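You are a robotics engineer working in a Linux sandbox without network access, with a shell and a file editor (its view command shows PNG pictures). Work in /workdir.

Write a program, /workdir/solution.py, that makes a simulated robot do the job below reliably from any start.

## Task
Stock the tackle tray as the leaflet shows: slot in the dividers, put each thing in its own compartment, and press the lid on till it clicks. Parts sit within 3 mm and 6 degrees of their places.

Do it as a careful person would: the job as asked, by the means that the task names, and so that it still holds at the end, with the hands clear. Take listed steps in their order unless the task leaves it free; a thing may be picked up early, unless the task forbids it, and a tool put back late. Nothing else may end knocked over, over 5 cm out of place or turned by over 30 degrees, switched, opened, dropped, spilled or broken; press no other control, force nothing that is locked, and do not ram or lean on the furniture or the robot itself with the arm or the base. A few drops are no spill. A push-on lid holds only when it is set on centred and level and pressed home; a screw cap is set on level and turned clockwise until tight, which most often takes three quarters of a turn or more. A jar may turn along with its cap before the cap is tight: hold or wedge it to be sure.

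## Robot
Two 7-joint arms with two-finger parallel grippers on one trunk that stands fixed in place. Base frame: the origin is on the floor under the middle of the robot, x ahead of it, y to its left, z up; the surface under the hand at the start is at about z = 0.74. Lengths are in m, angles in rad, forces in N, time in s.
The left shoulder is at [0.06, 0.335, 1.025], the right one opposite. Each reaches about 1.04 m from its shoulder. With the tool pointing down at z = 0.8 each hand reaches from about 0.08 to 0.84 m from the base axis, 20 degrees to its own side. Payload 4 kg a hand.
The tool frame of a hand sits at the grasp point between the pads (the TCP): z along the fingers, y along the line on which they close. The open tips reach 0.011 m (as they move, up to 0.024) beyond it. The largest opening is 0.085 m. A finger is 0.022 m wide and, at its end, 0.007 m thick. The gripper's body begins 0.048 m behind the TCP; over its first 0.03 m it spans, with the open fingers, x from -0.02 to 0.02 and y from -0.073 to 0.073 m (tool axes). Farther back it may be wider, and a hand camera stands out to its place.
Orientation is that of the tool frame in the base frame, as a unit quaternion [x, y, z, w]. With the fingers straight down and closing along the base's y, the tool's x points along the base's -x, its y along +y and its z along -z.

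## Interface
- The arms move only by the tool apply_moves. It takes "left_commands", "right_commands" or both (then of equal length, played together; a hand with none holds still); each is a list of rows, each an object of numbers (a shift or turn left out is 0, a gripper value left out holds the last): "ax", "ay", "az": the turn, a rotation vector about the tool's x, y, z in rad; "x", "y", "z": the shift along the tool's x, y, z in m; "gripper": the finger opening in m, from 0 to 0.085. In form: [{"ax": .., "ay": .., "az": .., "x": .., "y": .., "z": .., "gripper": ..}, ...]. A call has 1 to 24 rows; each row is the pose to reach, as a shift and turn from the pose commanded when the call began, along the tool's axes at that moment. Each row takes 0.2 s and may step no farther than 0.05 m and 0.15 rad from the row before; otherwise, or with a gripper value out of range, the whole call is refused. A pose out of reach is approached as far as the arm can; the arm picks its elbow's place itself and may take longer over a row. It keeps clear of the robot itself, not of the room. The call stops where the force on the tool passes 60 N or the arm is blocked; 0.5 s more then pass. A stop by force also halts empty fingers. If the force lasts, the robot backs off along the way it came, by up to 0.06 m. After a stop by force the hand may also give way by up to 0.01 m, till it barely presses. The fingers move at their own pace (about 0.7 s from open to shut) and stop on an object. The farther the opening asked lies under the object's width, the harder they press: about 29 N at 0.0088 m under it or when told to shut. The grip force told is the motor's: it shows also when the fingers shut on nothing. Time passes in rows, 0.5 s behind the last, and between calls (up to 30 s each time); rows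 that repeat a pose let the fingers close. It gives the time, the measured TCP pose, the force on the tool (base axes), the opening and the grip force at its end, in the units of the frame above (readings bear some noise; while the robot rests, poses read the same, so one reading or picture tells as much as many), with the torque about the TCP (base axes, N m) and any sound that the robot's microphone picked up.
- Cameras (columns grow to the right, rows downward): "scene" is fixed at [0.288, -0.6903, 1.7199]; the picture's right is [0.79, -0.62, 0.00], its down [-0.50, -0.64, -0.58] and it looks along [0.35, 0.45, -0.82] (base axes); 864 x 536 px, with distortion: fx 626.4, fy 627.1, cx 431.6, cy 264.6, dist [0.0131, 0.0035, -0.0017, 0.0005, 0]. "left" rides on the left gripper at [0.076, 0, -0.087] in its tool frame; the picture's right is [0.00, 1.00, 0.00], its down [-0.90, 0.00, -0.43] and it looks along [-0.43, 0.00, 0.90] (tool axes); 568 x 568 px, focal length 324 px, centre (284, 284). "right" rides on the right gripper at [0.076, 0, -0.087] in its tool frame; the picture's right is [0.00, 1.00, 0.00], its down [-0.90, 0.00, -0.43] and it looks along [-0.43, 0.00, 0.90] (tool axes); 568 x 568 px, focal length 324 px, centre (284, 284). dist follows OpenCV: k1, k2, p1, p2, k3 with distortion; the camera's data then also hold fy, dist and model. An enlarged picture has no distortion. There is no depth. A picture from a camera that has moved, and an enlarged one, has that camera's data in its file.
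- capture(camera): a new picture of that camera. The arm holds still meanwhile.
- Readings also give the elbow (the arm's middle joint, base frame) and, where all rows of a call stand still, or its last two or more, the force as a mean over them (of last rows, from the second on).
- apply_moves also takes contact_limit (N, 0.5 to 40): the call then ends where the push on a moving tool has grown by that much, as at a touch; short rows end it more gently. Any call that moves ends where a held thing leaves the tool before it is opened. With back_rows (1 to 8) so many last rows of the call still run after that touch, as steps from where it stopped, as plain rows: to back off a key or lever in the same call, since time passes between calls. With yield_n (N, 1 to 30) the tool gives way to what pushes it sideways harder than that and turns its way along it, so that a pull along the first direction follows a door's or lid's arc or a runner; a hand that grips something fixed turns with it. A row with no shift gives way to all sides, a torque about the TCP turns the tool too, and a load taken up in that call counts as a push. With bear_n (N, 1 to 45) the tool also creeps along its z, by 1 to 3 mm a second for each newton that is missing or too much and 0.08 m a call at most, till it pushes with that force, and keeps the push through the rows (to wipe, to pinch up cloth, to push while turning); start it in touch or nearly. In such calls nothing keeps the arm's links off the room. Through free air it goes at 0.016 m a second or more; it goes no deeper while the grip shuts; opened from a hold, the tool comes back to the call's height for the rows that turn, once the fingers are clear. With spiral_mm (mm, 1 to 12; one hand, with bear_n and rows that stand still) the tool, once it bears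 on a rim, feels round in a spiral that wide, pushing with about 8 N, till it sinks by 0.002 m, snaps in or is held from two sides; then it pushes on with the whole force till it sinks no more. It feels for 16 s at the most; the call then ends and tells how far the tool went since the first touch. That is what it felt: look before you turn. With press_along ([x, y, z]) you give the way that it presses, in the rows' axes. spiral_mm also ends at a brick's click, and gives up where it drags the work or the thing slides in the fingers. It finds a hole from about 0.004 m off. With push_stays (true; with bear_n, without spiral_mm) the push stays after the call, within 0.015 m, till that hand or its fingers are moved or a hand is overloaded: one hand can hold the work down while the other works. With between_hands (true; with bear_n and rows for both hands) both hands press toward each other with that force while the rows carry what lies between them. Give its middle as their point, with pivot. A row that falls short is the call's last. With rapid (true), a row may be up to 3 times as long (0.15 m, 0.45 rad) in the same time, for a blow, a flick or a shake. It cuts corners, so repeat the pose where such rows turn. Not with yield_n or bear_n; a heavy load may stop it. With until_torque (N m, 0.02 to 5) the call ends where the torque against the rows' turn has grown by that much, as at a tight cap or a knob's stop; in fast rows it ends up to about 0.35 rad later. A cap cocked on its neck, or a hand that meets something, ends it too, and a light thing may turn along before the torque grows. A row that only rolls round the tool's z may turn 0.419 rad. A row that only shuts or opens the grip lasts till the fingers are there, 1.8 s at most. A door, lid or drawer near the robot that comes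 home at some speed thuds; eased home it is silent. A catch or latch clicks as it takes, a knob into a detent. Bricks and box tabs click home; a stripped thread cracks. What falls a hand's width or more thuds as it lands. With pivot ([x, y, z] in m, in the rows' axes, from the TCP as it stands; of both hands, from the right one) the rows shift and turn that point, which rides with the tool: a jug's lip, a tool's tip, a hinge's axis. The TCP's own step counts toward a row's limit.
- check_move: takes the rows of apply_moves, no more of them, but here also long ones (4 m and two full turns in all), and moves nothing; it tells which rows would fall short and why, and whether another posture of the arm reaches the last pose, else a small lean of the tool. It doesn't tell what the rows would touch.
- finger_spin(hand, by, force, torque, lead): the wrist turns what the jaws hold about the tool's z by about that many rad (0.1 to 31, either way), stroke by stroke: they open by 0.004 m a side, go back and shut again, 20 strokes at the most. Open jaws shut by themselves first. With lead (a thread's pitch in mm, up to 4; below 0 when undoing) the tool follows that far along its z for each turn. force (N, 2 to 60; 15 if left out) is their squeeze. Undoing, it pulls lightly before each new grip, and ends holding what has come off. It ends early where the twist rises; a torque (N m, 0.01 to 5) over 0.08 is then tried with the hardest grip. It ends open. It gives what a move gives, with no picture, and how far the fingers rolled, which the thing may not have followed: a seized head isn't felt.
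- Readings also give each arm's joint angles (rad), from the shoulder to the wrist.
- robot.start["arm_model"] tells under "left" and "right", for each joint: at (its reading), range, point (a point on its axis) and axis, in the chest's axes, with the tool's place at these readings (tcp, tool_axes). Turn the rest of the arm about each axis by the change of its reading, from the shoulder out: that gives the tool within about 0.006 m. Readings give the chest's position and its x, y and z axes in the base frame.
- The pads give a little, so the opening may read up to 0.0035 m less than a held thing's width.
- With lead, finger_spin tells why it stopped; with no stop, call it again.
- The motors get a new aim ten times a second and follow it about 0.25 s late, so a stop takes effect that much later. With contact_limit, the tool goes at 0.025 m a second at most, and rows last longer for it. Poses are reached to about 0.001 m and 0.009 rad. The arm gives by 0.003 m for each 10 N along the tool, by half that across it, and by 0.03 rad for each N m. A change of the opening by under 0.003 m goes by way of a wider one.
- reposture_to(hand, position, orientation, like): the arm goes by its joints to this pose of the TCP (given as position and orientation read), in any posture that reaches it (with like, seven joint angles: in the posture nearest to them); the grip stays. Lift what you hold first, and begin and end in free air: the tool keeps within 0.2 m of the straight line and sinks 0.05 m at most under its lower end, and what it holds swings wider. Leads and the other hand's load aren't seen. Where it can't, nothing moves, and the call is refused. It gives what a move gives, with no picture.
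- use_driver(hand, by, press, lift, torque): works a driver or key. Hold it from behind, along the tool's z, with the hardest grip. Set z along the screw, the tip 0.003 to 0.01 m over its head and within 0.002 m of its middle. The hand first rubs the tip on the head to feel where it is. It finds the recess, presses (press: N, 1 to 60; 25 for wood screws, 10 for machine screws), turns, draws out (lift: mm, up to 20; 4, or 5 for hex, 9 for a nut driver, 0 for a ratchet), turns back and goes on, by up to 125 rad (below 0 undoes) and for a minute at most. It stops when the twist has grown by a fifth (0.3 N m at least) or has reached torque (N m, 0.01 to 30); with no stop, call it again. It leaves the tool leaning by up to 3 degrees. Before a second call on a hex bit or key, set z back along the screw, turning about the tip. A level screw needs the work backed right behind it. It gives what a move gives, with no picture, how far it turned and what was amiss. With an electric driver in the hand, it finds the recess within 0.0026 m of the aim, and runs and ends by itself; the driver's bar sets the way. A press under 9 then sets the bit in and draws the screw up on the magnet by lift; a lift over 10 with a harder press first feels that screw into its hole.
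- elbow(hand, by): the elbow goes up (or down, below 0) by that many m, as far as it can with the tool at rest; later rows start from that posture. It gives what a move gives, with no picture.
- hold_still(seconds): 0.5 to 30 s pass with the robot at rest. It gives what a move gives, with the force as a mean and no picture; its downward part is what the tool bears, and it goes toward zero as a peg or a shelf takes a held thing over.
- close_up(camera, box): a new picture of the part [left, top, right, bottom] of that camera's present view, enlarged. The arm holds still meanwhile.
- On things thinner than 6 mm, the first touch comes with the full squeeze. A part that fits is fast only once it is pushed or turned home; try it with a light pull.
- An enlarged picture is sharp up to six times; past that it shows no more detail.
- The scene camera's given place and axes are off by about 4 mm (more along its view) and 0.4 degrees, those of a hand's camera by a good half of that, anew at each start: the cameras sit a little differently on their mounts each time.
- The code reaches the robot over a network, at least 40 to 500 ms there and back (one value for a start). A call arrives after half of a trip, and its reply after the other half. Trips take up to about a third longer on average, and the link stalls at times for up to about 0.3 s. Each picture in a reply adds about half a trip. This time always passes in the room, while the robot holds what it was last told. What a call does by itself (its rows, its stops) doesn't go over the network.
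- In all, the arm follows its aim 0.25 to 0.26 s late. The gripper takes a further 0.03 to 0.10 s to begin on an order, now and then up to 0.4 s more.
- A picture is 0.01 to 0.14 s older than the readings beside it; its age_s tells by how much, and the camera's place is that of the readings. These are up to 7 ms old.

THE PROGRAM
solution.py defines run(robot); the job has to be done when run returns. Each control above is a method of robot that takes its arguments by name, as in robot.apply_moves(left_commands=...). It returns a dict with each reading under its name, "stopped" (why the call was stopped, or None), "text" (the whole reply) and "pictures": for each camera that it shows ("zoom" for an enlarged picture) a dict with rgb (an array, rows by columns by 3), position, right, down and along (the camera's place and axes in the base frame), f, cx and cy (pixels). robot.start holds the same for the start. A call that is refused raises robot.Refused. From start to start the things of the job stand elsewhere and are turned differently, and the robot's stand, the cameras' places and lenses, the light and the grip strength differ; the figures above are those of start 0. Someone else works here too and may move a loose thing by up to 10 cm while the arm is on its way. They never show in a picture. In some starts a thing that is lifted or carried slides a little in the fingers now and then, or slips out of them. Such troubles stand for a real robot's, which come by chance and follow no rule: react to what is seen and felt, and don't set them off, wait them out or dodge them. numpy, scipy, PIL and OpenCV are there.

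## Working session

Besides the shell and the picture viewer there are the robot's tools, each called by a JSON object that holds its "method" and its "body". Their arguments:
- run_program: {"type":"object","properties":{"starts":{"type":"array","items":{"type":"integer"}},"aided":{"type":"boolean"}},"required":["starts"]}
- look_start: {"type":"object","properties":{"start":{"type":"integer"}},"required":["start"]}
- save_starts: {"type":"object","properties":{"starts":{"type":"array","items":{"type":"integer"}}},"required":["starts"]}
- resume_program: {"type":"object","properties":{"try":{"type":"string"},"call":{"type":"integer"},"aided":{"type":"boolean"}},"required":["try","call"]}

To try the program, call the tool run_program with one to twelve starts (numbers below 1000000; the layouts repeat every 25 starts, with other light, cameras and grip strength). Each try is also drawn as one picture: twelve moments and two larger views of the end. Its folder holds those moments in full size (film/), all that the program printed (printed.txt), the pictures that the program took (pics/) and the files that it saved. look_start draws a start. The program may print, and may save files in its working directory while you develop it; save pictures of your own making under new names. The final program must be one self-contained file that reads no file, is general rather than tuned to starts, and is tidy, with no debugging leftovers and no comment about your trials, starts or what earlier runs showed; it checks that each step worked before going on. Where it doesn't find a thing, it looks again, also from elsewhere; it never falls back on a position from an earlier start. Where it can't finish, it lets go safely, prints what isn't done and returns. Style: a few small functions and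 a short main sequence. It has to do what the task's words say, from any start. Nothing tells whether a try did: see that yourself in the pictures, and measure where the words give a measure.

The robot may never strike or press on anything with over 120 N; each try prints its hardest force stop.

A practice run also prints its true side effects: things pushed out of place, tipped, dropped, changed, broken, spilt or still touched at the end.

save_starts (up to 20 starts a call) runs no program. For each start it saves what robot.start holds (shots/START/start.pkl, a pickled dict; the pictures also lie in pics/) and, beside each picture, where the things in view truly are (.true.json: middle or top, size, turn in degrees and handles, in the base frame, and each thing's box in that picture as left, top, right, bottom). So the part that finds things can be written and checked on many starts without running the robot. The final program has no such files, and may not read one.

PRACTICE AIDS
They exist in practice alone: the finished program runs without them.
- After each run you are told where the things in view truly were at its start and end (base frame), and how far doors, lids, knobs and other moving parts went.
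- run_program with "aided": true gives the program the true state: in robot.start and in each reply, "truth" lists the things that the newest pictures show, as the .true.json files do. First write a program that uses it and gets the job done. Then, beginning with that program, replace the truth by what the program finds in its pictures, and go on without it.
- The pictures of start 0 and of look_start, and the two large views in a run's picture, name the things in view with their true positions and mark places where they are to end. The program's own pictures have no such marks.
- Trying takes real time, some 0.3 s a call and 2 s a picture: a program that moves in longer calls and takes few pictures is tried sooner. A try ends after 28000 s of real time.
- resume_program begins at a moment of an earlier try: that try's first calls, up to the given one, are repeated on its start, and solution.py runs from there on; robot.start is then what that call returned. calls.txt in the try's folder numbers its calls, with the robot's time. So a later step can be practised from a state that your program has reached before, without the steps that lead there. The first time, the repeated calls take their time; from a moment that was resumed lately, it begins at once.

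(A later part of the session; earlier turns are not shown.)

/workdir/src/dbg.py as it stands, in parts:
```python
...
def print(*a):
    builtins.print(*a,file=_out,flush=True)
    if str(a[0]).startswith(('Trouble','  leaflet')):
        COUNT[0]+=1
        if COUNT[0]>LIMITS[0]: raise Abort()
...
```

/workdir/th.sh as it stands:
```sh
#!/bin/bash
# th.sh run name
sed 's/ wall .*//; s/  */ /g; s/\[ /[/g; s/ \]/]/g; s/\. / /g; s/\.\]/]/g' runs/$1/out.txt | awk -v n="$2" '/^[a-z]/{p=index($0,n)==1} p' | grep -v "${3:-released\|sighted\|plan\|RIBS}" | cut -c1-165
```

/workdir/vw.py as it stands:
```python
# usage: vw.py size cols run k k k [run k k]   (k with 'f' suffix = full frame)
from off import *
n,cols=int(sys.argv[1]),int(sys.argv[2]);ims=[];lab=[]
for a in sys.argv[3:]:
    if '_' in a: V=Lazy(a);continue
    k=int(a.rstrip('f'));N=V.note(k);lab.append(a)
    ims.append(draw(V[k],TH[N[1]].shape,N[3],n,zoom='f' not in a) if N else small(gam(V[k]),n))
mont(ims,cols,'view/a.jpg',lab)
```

View /workdir/view/a.jpg

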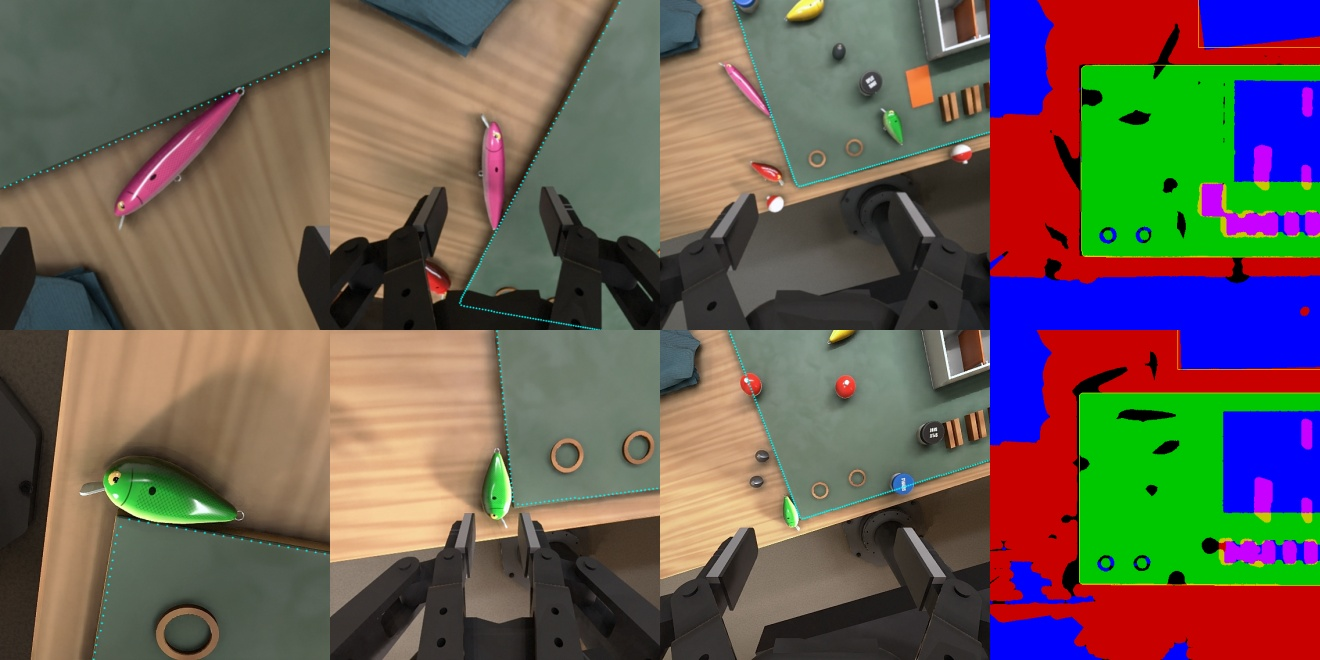

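```bash
cd /workdir && ./th.sh 021_start97 "first sinker" | tail -22; ./th.sh 021_start97 "lid" | head -30; ./th.sh 021_start97 "divider" | sed -n 11,48p; ls runs/021_start97/film; python - <<'E'
import cv2
im=cv2.imread('/workdir/runs/021_start97/film.png');print(im.shape);cv2.imwrite('/workdir/view/a.jpg',cv2.resize(im[int(im.shape[0]*.58):],None,fx=.8,fy=.8,interpolation=cv2.INTER_AREA))
E
```

```text
 laid [-0.37 0.22 2.33] [-0.8 0.1 -0.1] 19.8 []
first sinker 12 1 t 762
 inspect right [122, 123] [570.7 -210.4 766.6] [0.28 -0.23 -86.86] tilt 0 moved [-0.68 -0.85 2.61] [0.74 0.91 0.76 0.97]
 error 0.8 0.3 [-0.65 0.48 2.61 0.05 -0.5 -176.43]
first sinker 12 0 t 1594
 inspect right [222, 223] [574.2 -210 765] [0.05 -0.03 -144.02] tilt 0 moved [3.48 0.36 -1.58] [0.58 0.71 0.72 1]
 error 2.9 0.0 [-1.62 -2.46 1.03 -0.01 0.05 126.48]
 move right 2.8 0.028 pick [572 -210 780] [-75 0 0] put [570 -208 779] [-90 -0 0]
Trouble: the fingers met something at [627.7 64.4 995.1] [573.1 -209.6 806.2] t 1616.7
first sinker 12 1 t 1617
 inspect right [226, 227] [574.5 -210 765] [-0.13 0.12 61.69] tilt 0 moved [0.33 -0.02 -0.04] [0.76 1 0.63 0.7]
 error 2.7 0.2 [-1.29 -2.37 1 -0.01 0.17 -27.8]
 move right 2.8 0.028 pick [573 -210 780] [59 0 0] put [574 -208 779] [-91 0 -0]
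 took 20.6 [0.61 0.21 -0.44 -1.74 -0.99 -4.44] [-0.8 0.4 0.1]
 track [229, 230] [0.23 0.15 0.94 0.88 -0.35 -0.01] [0.76 0.65 0.76 0.38]
 laid [2.16 -0.16 2.13] [0.7 0.4 -0.1] 20.6 []
first sinker 12 2 t 1671
 inspect right [231, 232] [573.9 -209.1 766.8] [-0.24 -0.14 -54.18] tilt 0 moved [1.65 -1.14 2.8] [0.7 0.94 0.72 1]
 error 1.9 0.3 [-0.69 -1.8 2.8 -0.34 0.09 -143.65]
first sinker 12 0 t 1774
 inspect right [253, 254] [574 -209.1 767] [-0.27 -0.34 -95.86] tilt 0 moved [0.19 0.03 0.17] [0.73 0.98 0.71 0.96]
 error 1.9 0.4 [-0.53 -1.84 2.97 0.59 0.07 174.65]
lid
 spot lid [589.9 -604.8 750] [0 0 18] 0.6632571
 lid [270, 271] [589 -603.9 749.3] [0.23 -0.11 17.38] 191.5
 handle 28.357649
Trouble: what was held slipped out at [627.8 68.5 994.8] [608.4 -448.1 859.1] t 1875.1
lid
 spot lid [586.1 -600.1 750] [0 0 16.5] 0.695224
 lid [276, 277] [585.5 -600 749.2] [0.28 -0.16 16.96] 192.5
 handle 28.37332
 lid [280, 281] [631.6 -231 803.5] [-0.4 -0.47 -0.51] 115.5
 in hand [-0.18 -1.26 0.95 -7.28 -3.99 2.72]
 set [-0.02 -0.74 -5.33] []
 HEARD ['heard: snap'] 1929.2
 press 22 [632.9 -231.2 820.2] ['heard: snap']
 lid [283, 284] [632.6 -229.7 782.9] [-0.11 -0.12 -0.44] 157.0
 end [-0.25 0.64 0.56 2.71 -2.06 0.99]
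The tray is stocked and its lid has clicked on.
END
divider 0 1
 took [468.2 -176 767] [0 0 0.09] 2.1 [0.98 0.02 -0.52 6 -2 7.54]
 DROP 3 [0 8 60]
Trouble: let fall at [639.3 62.5 995.8] [467.5 -169.9 855] t 122.1
divider 0 1
 check 25 None
 took [468.7 -211.8 767] [0 0 0.13] 1.9 [-0.51 -0.29 0.28 -4 2 0.19]
Trouble: what was held slipped out at [638.9 60.4 993.4] [636.3 -184.7 852.4] t 149.8
divider 0 1
 check 30 None
 took [468.3 -247.9 767] [0 0 0.1] 1.8 [-1.29 -0.12 0.68 -0 4 3.79]
Trouble: what was held slipped out at [638.2 58.3 991.2] [602 -196.4 863.2] t 179.3
divider 0 1
 check 35 None
 took [468.1 -176.7 767] [0 0 0.57] 0.0 [0.54 -1.79 0.88 0.02 -4 -2.05]
 in hand [0.18 0.01 -0.07 0.37 -5.95 0.27] 34.0 [39, 40] tray [640.1 -229.8 790] [0 0 -0]
Trouble: the divider is not in the fingers at [639.1 60 993.4] [635.3 -185.2 842.9] t 208.9
divider -1 0
 check 43 None
 took [468.5 -246.2 767] [0 0 0.19] 1.8 [-0.3 0.58 -0.32 -6 -0.01 -4.64]
 in hand [2.25 -0.09 0.68 0.92 -23.34 3.04] 77.0 [47, 48] tray [640.2 -229.4 790] [0 0 0]
 seat [-0.93 -0.01 2.16] []
 seat [-0.43 -0.41 2.16] []
 check 49 [0.07 0.17 0 0 0 -8.2]
divider 1 0
 took [468.5 -283.9 767] [0 0 0.12] 2.2 [-0.28 0.61 -0.22 4 -2 2.13]
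 in hand [0.03 -0.07 0.04 -1.18 1.04 -1.25] 77.0 [53, 54] tray [638.5 -229.9 790] [0 0 0.11]
 BLOCKED [-2.8 0.53 34.26] []
 in hand [0.16 -0.1 0.17 -0.52 -1.95 -1.36] 74.0 [56, 57] tray [637 -229.8 790] [0 0 0.07]
 seat [0.08 0.5 0.32] []
 check 58 [0.64 0.21 0 0 0 7.63]
divider -1 -1
 took [469.3 -319.9 767] [0 0 0.15] 2.1 [-0.9 0.59 -0.42 2 0 2.54]
 in hand [1.72 -0.07 0.33 1.91 -1.21 3.04] 72.0 [62, 63] tray [637.2 -229.2 790] [0 0 0.2]
 seat [1.21 -1.17 0.65] []
 check 64 [0.03 -0.03 0 0 0 -6.77]
divider 0 -1
 took [475 -355.8 767] [0 0 0.02] 1.8 [0.3 -0.71 0.18 0 -8 -3.64]
00_0s.png
01_51s.png
02_100s.png
03_166s.png
04_258s.png
05_422s.png
06_686s.png
07_850s.png
08_1060s.png
09_1316s.png
10_1620s.png
11_1941s.png
(1000, 1280, 3)
```

View /workdir/view/a.jpg

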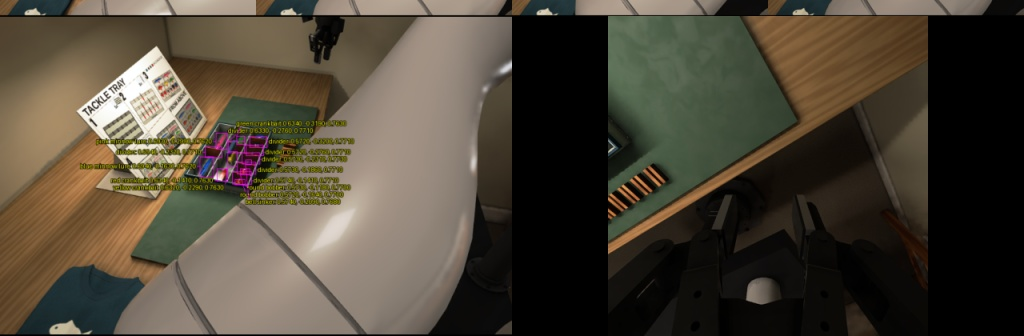

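```bash
cd /workdir && for s in 76 83 86 87 91 94 95 97; do echo == $s; ./th.sh 021_start$s divider "released\|sighted\|RIBS\|check\|^divider\|clear" | awk '/leaflet/{p=1;next} p' | sed 's/moved \[[^]]*\]//; s/ at \[.*//' | head -$([ $s = 86 -o $s = 91 -o $s = 95 ] && echo 15 || echo 7); done; python vw.py 300 4 021_start97 30f 36f 37f 021_start91 12f 13f 14f
```

```text
== 76
 inspect right [66, 67] [597 -256.9 760.5] [143.93 1.33 -0.72] tilt 144  [0.91 1.08 0.58 1.18]
 fallen [67.75 344.1 74.69 23.92] [597 -263 786] [-89 -1 14]
 drag right -4.0 0.04010999999999999 [597 -257 794] [1 0 0] [-24.52 -4.88 0] 45.8 [0.48 -0.05 -9.84] [0.1 -0.4 0.7]
 dragged [-0.48 -0.02 0.6] [0.8 0.9 2.5]
 inspect right [75, 76] [596.2 -257.2 760.9] [142.99 0.69 -1.07] tilt 143  [0.9 1.08 0.57 1.17]
 fallen [69.66 343.48 71.65 23.39] [597 -263 786] [-90 -1 13]
 drag right -4.0 0.04010999999999999 [596 -257 795] [0 0 0] [-25 0 0] -45.8 [-0.02 -0.78 -11.09] [-0.5 -1.2 0.2]
== 83
 inspect right [68, 69] [567.7 -112 757.8] [-0.04 10.43 -0.79] tilt 10  [0.89 1.2 0.92 1.18]
 fallen [215.39 52.43 52.79 318.44] [571 -130 775] [-91 -10 46]
 drag right -4.0 0.04010999999999999 [568 -112 786] [-1 0 0] [-25 0 0] -45.8 [0.26 1.06 -11.76] [-0.3 0.1 -0.9]
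 HEARD ['heard: thud'] 452.3
 HEARD ['heard: thud'] 453.9
 dragged [-1.2 0.5 -1.6] [7 -6.7 8.4]
 inspect right [77, 78] [537.9 101.5 768.1] [-73.43 -7.69 2.69] tilt 74  [-0.33 0.69 -0.06 1.13]
== 86
 inspect right [68, 69] [563.8 32.1 751.5] [-0.02 0.65 -0.46] tilt 1  [0.84 1.17 0.94 1.17]
 fallen [213.11 35.87 110.3 279.61] [564 20 770] [-90 -1 30]
 drag right -4.0 0.04010999999999999 [564 32 775] [-0 0 0] [4.88 24.52 0] -45.8 [-0.64 1.72 -2.7] [-1.4 -0.3 0.6]
 dragged [0.22 0.28 0.4] [1.2 -0.8 2.2]
 inspect right [77, 78] [569.7 56.6 751.6] [0.8 0.34 -34.38] tilt 1  [0.8 1.15 0.93 1.16]
 fallen [183.43 130.19 117.68 273.63] [580 71 769] [56 1 45]
 drag right -4.0 0.04010999999999999 [570 57 775] [-34 0 0] [25 0 0] -45.8 [0.29 1.48 -3.05] [0.1 -0.7 0.9]
 dragged [-0.1 -0.2 0.5] [-0.7 -0.7 3.9]
 inspect right [86, 87] [592.4 66.8 750.9] [-1.1 -0.66 111.62] tilt 1  [0.73 1.11 0.93 1.14]
 fallen [274.02 123.56 111.91 183.64] [577 61 768] [-158 0 43]
 drag right -4.0 0.04010999999999999 [592 67 775] [112 0 0] [24.52 -4.88 0] -22.1 [-0.26 0.31 -2.5] [-1.2 0.1 0.7]
 dragged [0.08 0.58 0.4] [-0.6 2.4 4]
 inspect right [95, 96] [615.3 66.1 751.1] [-0.33 -0.36 -84.83] tilt 0  [0.6 1.17 0.92 1.13]
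 fallen [181.29 22.62 121.52 318.84] [596 64 768] [-175 0 50]
 drag right -4.0 0.04010999999999999 [615 66 775] [95 0 0] [25 0 0] -5.6 [0.37 -0.4 -2.19] [-0.1 -0.1 0.8]
== 87
 inspect right [63, 64] [469.1 -228.5 763.5] [-0.07 0.11 -0.39] tilt 0  [0.95 1.15 0.93 1.21]
 fallen [146.21 5.11 5.32 268.92] [469 -247 781] [-90 -0 46]
 took 56.7 [-1.89 0.67 2.09 -0.22 -2.34 1.75] [-0.1 0.3 0.2]
 in hand [-1.21 -6.28 -3.9 1.09 -0.92 9.07] 37.0 [66, 67] tray [633.9 -128 790] [0 0 0.04]
Trouble: the divider is not in the fingers
 inspect right [75, 76] [467.6 -227.9 763.6] [-0.02 -0.01 -0.21] tilt 0  [0.96 1.21 0.92 1.21]
 fallen [146.06 5.1 5.3 268.65] [468 -246 781] [-90 0 46]
== 91
 inspect right [79, 80] [524.5 -125.9 751.9] [1.56 3.56 179.69] tilt 2  [0.94 1.18 0.87 1.15]
 fallen [279.65 31.39 21.68 164.86] [525 -143 770] [-90 -1 44]
 drag right -1.2 0.04010999999999999 [528 -120 777] [60 0 -6] [9.57 23.1 0] -45.8 [-0.76 0.61 -1.83] [0.7 0.7 0.8]
 dragged [0.43 0.1 0.2] [-0.1 0.3 1.5]
 inspect right [88, 89] [491.3 -59.6 763.6] [14.26 -98.79 -124.61] tilt 76  [-0.23 0.74 -0.08 1]
 inspect right [90, 91] [524.2 -112.6 751.1] [-0.16 0.08 164.87] tilt 0  [0.92 1.19 0.93 1.15]
 fallen [272.1 15.81 32.29 176.05] [529 -95 768] [75 -0 46]
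 took 56.8 [-1.68 -1.37 -3.13 1.08 -4.83 1.44] [-1.2 2.3 6.9]
 in hand [-0.28 -2.78 -2.01 -191.04 -19.09 -0.52] 66.0 [93, 94] tray [686.5 -282.2 790] [0 0 0.32]
 seat [-0.28 0.61 -5] []
Trouble: the divider does not stand in its slot
 inspect right [105, 106] [489.1 -59.1 760.2] [18.83 -96.29 -142.75] tilt 69  [-0.28 0.83 -0.06 0.93]
Trouble: no divider was found
 inspect right [116, 117] [492.1 -59.5 763.1] [12.03 -96.91 -123.16] tilt 75  [-0.24 0.72 -0.08 0.99]
Trouble: no divider was found
== 94
 inspect right [67, 68] [545.2 -77.6 761.7] [-33.94 1.98 4.12] tilt 34  [0.91 1.17 0.64 1.16]
 fallen [107.23 32.55 150.66 343.74] [547 -84 787] [-87 -3 16]
 drag right -4.0 0.04010999999999999 [545 -78 796] [3 0 0] [-23.1 -9.57 0] 45.8 [0.16 0.02 -11.5] [-0.2 0.2 0.4]
 dragged [-0.1 0.17 0.5] [0.4 0.8 2.3]
 inspect right [76, 77] [544.7 -77.3 761.7] [-36.42 0.4 2.14] tilt 36  [0.89 1.1 0.62 1.16]
 fallen [94.37 30.38 156.19 343.27] [545 -83 787] [-88 -1 13]
 drag right -4.0 0.04010999999999999 [545 -77 795] [2 0 0] [-24.52 -4.88 0] 45.8 [-0.05 0.29 -11.05] [0 -0.4 -0.8]
== 95
 inspect right [67, 68] [577.4 110.7 767.4] [-24.73 123.02 -102.03] tilt 100  [-0.19 0.88 -0.12 0.83]
 inspect right [69, 70] [580.5 112.3 768.3] [98.2 31.21 18.5] tilt 102  [-0.13 0.88 -0.19 0.86]
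 inspect right [71, 72] [555.3 -122.1 761] [-1.41 -58.19 -169.97] tilt 38  [0.89 1.06 0.55 1.18]
 fallen [342.84 193 30.72 85.19] [556 -127 786] [-90 -1 12]
 drag right -4.0 0.04010999999999999 [555 -122 795] [0 0 0] [-23.1 -9.57 0] -45.8 [0.28 0.13 -10.65] [0.6 -0.8 0]
 dragged [-0 0.47 0.7] [-0.9 1.6 4.7]
 inspect right [80, 81] [577.5 110.7 767.3] [-24.9 123.92 -101.19] tilt 101  [-0.2 0.89 -0.12 0.85]
 inspect right [82, 83] [578.3 110.7 767.9] [-27.83 127.06 -100.29] tilt 103  [-0.13 0.86 -0.2 0.88]
 inspect right [84, 85] [555.1 -124.5 762.3] [-36.2 4.08 -2.27] tilt 36  [0.88 1.14 0.58 1.18]
 fallen [88.39 31.29 200.2 344.55] [556 -130 787] [-93 -3 14]
 drag right -4.0 0.04010999999999999 [555 -124 797] [-3 0 0] [-23.1 -9.57 0] -45.8 [0.13 -0.12 -12.73] [0.5 0.4 -1.1]
 dragged [0.1 -0.13 0.7] [1.1 3.3 4.2]
 inspect right [93, 94] [580.3 112.7 767.2] [23.39 -96.32 -118.42] tilt 78  [-0.21 0.86 -0.13 0.85]
 inspect right [97, 98] [577.9 110.9 767] [-26.39 124.06 -101.53] tilt 101  [-0.2 0.87 -0.13 0.85]
Trouble: no divider was found
== 97
 inspect right [81, 82] [468.5 -151 763.9] [-0.17 0.18 -0.05] tilt 0  [0.92 1.14 0.94 1.14]
 fallen [155.57 5.27 4.68 256.48] [469 -131 781] [90 0 50]
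 took 56.9 [0.77 -0.84 0.62 3.6 2.07 5.14] [0.5 -0.2 0.1]
 in hand [-0 1.47 -0.54 69.32 8.65 -8.71] 79.0 [84, 85] tray [636.2 -231 790] [0 0 0.13]
 seat [1.46 -0.8 0.2] []
```

View /workdir/view/a.jpg

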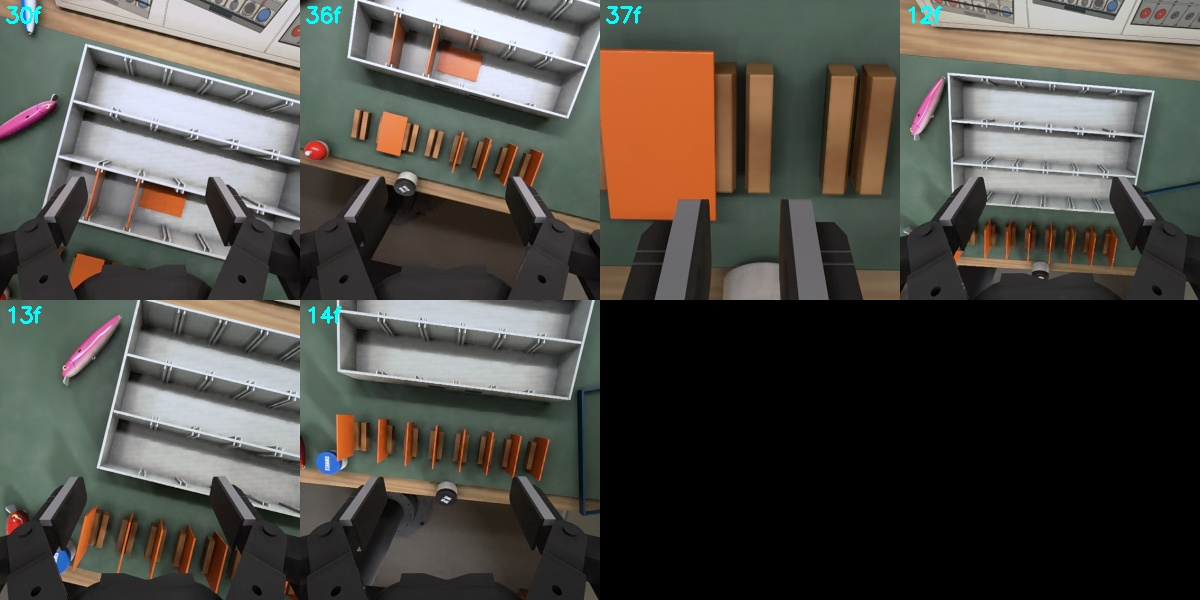

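```bash
cd /workdir && for r in runs/021*; do grep RIBS $r/out.txt | python -c "
import sys,re
L=[(re.findall(r'\[(.*?)\]',l)) for l in sys.stdin];print('$r'[9:],len(L),[(a,max(eval(b))) for a,b in L if max(eval(b))<.6])"; done; python - <<'E'
import glob,re
for r in sorted(glob.glob('/workdir/runs/021*')):
    name=None;E={}
    for l in open(r+'/out.txt'):
        m=re.match(r'([a-z ]+) (12|27|inf) \d',l)
        if m: name=m[1]
        if l.startswith('  error'): E[name]=l.split()[1:3]
    print(r[-2:],*[f'{a}/{float(b):.0f}' for a,b in E.values()])
E
./th.sh 021_start91 "blue minnow" "released\|plan" | tail -16; ./th.sh 021_start77 "second sinker" | head -24 | cut -c1-140
```

```text
start76 0 []
start77 2 []
start79 2 []
start80 0 []
start82 0 []
start83 1 []
start86 1 []
start87 3 []
start91 5 [('163', 0.37), ('169', 0.5)]
start94 0 []
start95 0 []
start97 3 [('154, 155', 0.52)]
76 1.9/1 11.5/1 1.4/0 0.4/2 1.2/2 0.4/2 1.4/0 1.0/1 0.4/0 0.4/1 1.1/2
77 7.5/0 1.0/0 0.4/0 0.9/1 0.8/0 0.4/2 0.3/0 0.9/4 0.6/2 1.0/1 1.3/0
79 1.7/0 1.0/1 1.9/0 1.3/0 0.7/2 2.0/2 0.3/2 0.4/0 0.2/0 0.9/2
80 0.2/0 2.2/0 0.6/0 0.7/0 1.1/2 0.7/0 0.5/0 1.0/0 0.8/0 1.6/3 0.6/1
82 9.5/0 0.6/1 0.3/1 0.4/1 0.4/0 1.1/1 0.7/2 0.1/1 0.4/0 1.8/1 0.7/0
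83
86 1.8/2 10.3/0 0.7/0 0.8/0 1.5/2 0.5/1 2.5/1 1.2/1 1.0/2 0.6/0 0.4/1
87 1.7/1 12.8/1 1.1/0 1.7/0 1.6/1 1.2/1 0.5/1 1.2/1 1.2/2 1.4/1 2.0/1
91 0.9/0 2.3/1 1.1/1 0.5/0 1.1/1 0.9/3 0.2/0 0.7/0 0.7/2
94 1.3/1 0.4/0 0.5/0 0.7/0 1.1/1 0.5/0 1.5/0 1.5/2 1.5/1 1.2/3 0.8/3
95 0.5/1 2.2/1 1.0/1 1.0/0 1.9/2 1.4/3 0.8/1 1.8/0 1.4/1 1.1/2 0.8/1
97 0.7/0 1.3/0 0.5/0 1.9/0 0.9/2 0.5/1 1.5/1 0.4/1 2.0/1 1.0/0 0.6/2
 staged [-0.56 -0.13 2.48] [0.3 0.1 1] 18.0
blue minnow 12 1 t 1548
 inspect right [214, 215] [526.4 -7.4 757.8] [3.15 1.94 89.93] tilt 3 moved [-0.34 -1.87 -1.23] [0.93 1.03 0.98 1.04]
 move right 0.1 0.033 pick [526 -3 775] [-90 0 0] put [744 -209 780] [-89 3 -1]
 track [216] [0.2 0.34 -0.34 -0.08 0.06 -0.13] [0.9 1.03]
 took 18.1 [0.5 0.25 -1.7 -7.07 -4.24 0.33] [-1.4 0.9 3.7]
Trouble: what was held slipped out at [421.4 570.7 978.6] [744.9 -161.6 847.2] t 1586.9
blue minnow 12 2 t 1587
 inspect right [219, 220] [739.8 -172.8 762.6] [84.99 -35.4 -33.85] tilt 90 moved [-6.32 -7.25 2.61] [0.3 0.33 0.21 0.41]
 leaflet 0.16500000000000004 0.18799999999999994 [221]
 leaflet 0.16500000000000004 0.18699999999999994 [222, 223, 224, 225, 226, 227, 228, 229, 230, 231]
 sighted blue minnow 0.63 [737.5 206.9 756.9] [73.84 -109.7 -59.7]
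blue minnow 12 3 t 1675
 inspect left [232, 233] [740.6 204.4 748.1] [75.21 -126.44 -44.22] tilt 138 moved [3.09 -2.51 -8.76] [0.63 0.94 0.72 0.86]
blue minnow 27 0 t 1794
 inspect left [244, 245] [738.7 208.1 754.8] [83.6 -108.64 -76.55] tilt 118 moved [-1.84 3.71 6.68] [0.61 1.03 0.75 0.88]
second sinker 12 0 t 1039
 inspect left [143, 144] [913 27.5 751] [0.37 0.34 122.47] tilt 0 moved [-0.71 -1.66 1.71] [0.94 0.9 0.98 0.9]
 move left 9.3 0.028 pick [903 33 767] [-27 0 -40] put [559 110 776] [-30 0 -40]
 track [145] [0.18 -0.65 -0.05 0.68 0.82 -0.1] [0.66 1]
 took 20.1 [0.55 -0.1 0.06 -7.88 -1.81 0.61] [-0.4 0.7 0.4]
 HEARD ['heard: thud'] 1075.2
Trouble: what was held slipped out at [710.7 76.1 861.4] [666.1 -525.7 989.9] t 1075.2
second sinker 12 1 t 1075
 inspect right [148, 149] [749.7 55 759.5] [-0.1 0.05 -59.01] tilt 0 moved [29.65 -15.93 -0.55] [-0.03 0.43 -0.7 0.29]
 leaflet 0.14800000000000002 0.22099999999999995 [150]
second sinker 12 2 t 1110
 inspect left [151, 152] [839.9 113.9 753.1] [-0.06 0.2 153.39] tilt 0 moved [-0.79 -0.58 3.16] [0.8 0.93 0.92 0.88]
second sinker 27 0 t 1783
 inspect left [227, 228] [839.9 113.9 753] [-0.09 -0.04 78.55] tilt 0 moved [-0.04 0.09 -0.12] [0.83 0.89 0.77 0.93]
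second sinker inf 0 t 1935
 inspect left [242, 243] [839.7 113.8 753.4] [-0.04 -0.1 96.71] tilt 0 moved [-0.2 -0.16 0.38] [0.8 0.94 0.89 0.91]
 drag left 3.5 0.01435 [839 112 794] [-42 3 -23] [24.52 4.88 0] 0.0 [0.23 -0.66 -10.14] [0.7 0.2 -0.1]
 dragged [-0.12 0.12 0.1] [-0.2 0.4 -0.1]
second sinker inf 1 t 1974
 inspect left [244, 245] [852.9 120.4 752.7] [-0.31 -0.06 136.84] tilt 0 moved [13.21 6.65 -0.66] [0.91 0.9 0.76 0.92]
 drag left 3.3 0.01435 [852 118 793] [-42 6 -23] [20.79 13.89 0] 0.0 [-0.5 0.48 -9.19] [-0.5 -0.2 -0.3]
 dragged [0.11 -0.19 -0.3] [0.3 -0.7 2.2]
second sinker inf 2 t 2009
 inspect left [246, 247] [871.1 137.4 752.3] [0.85 -0.28 -128.96] tilt 1 moved [18.26 16.91 -0.38] [0.93 0.91 0.79 0.92]
```

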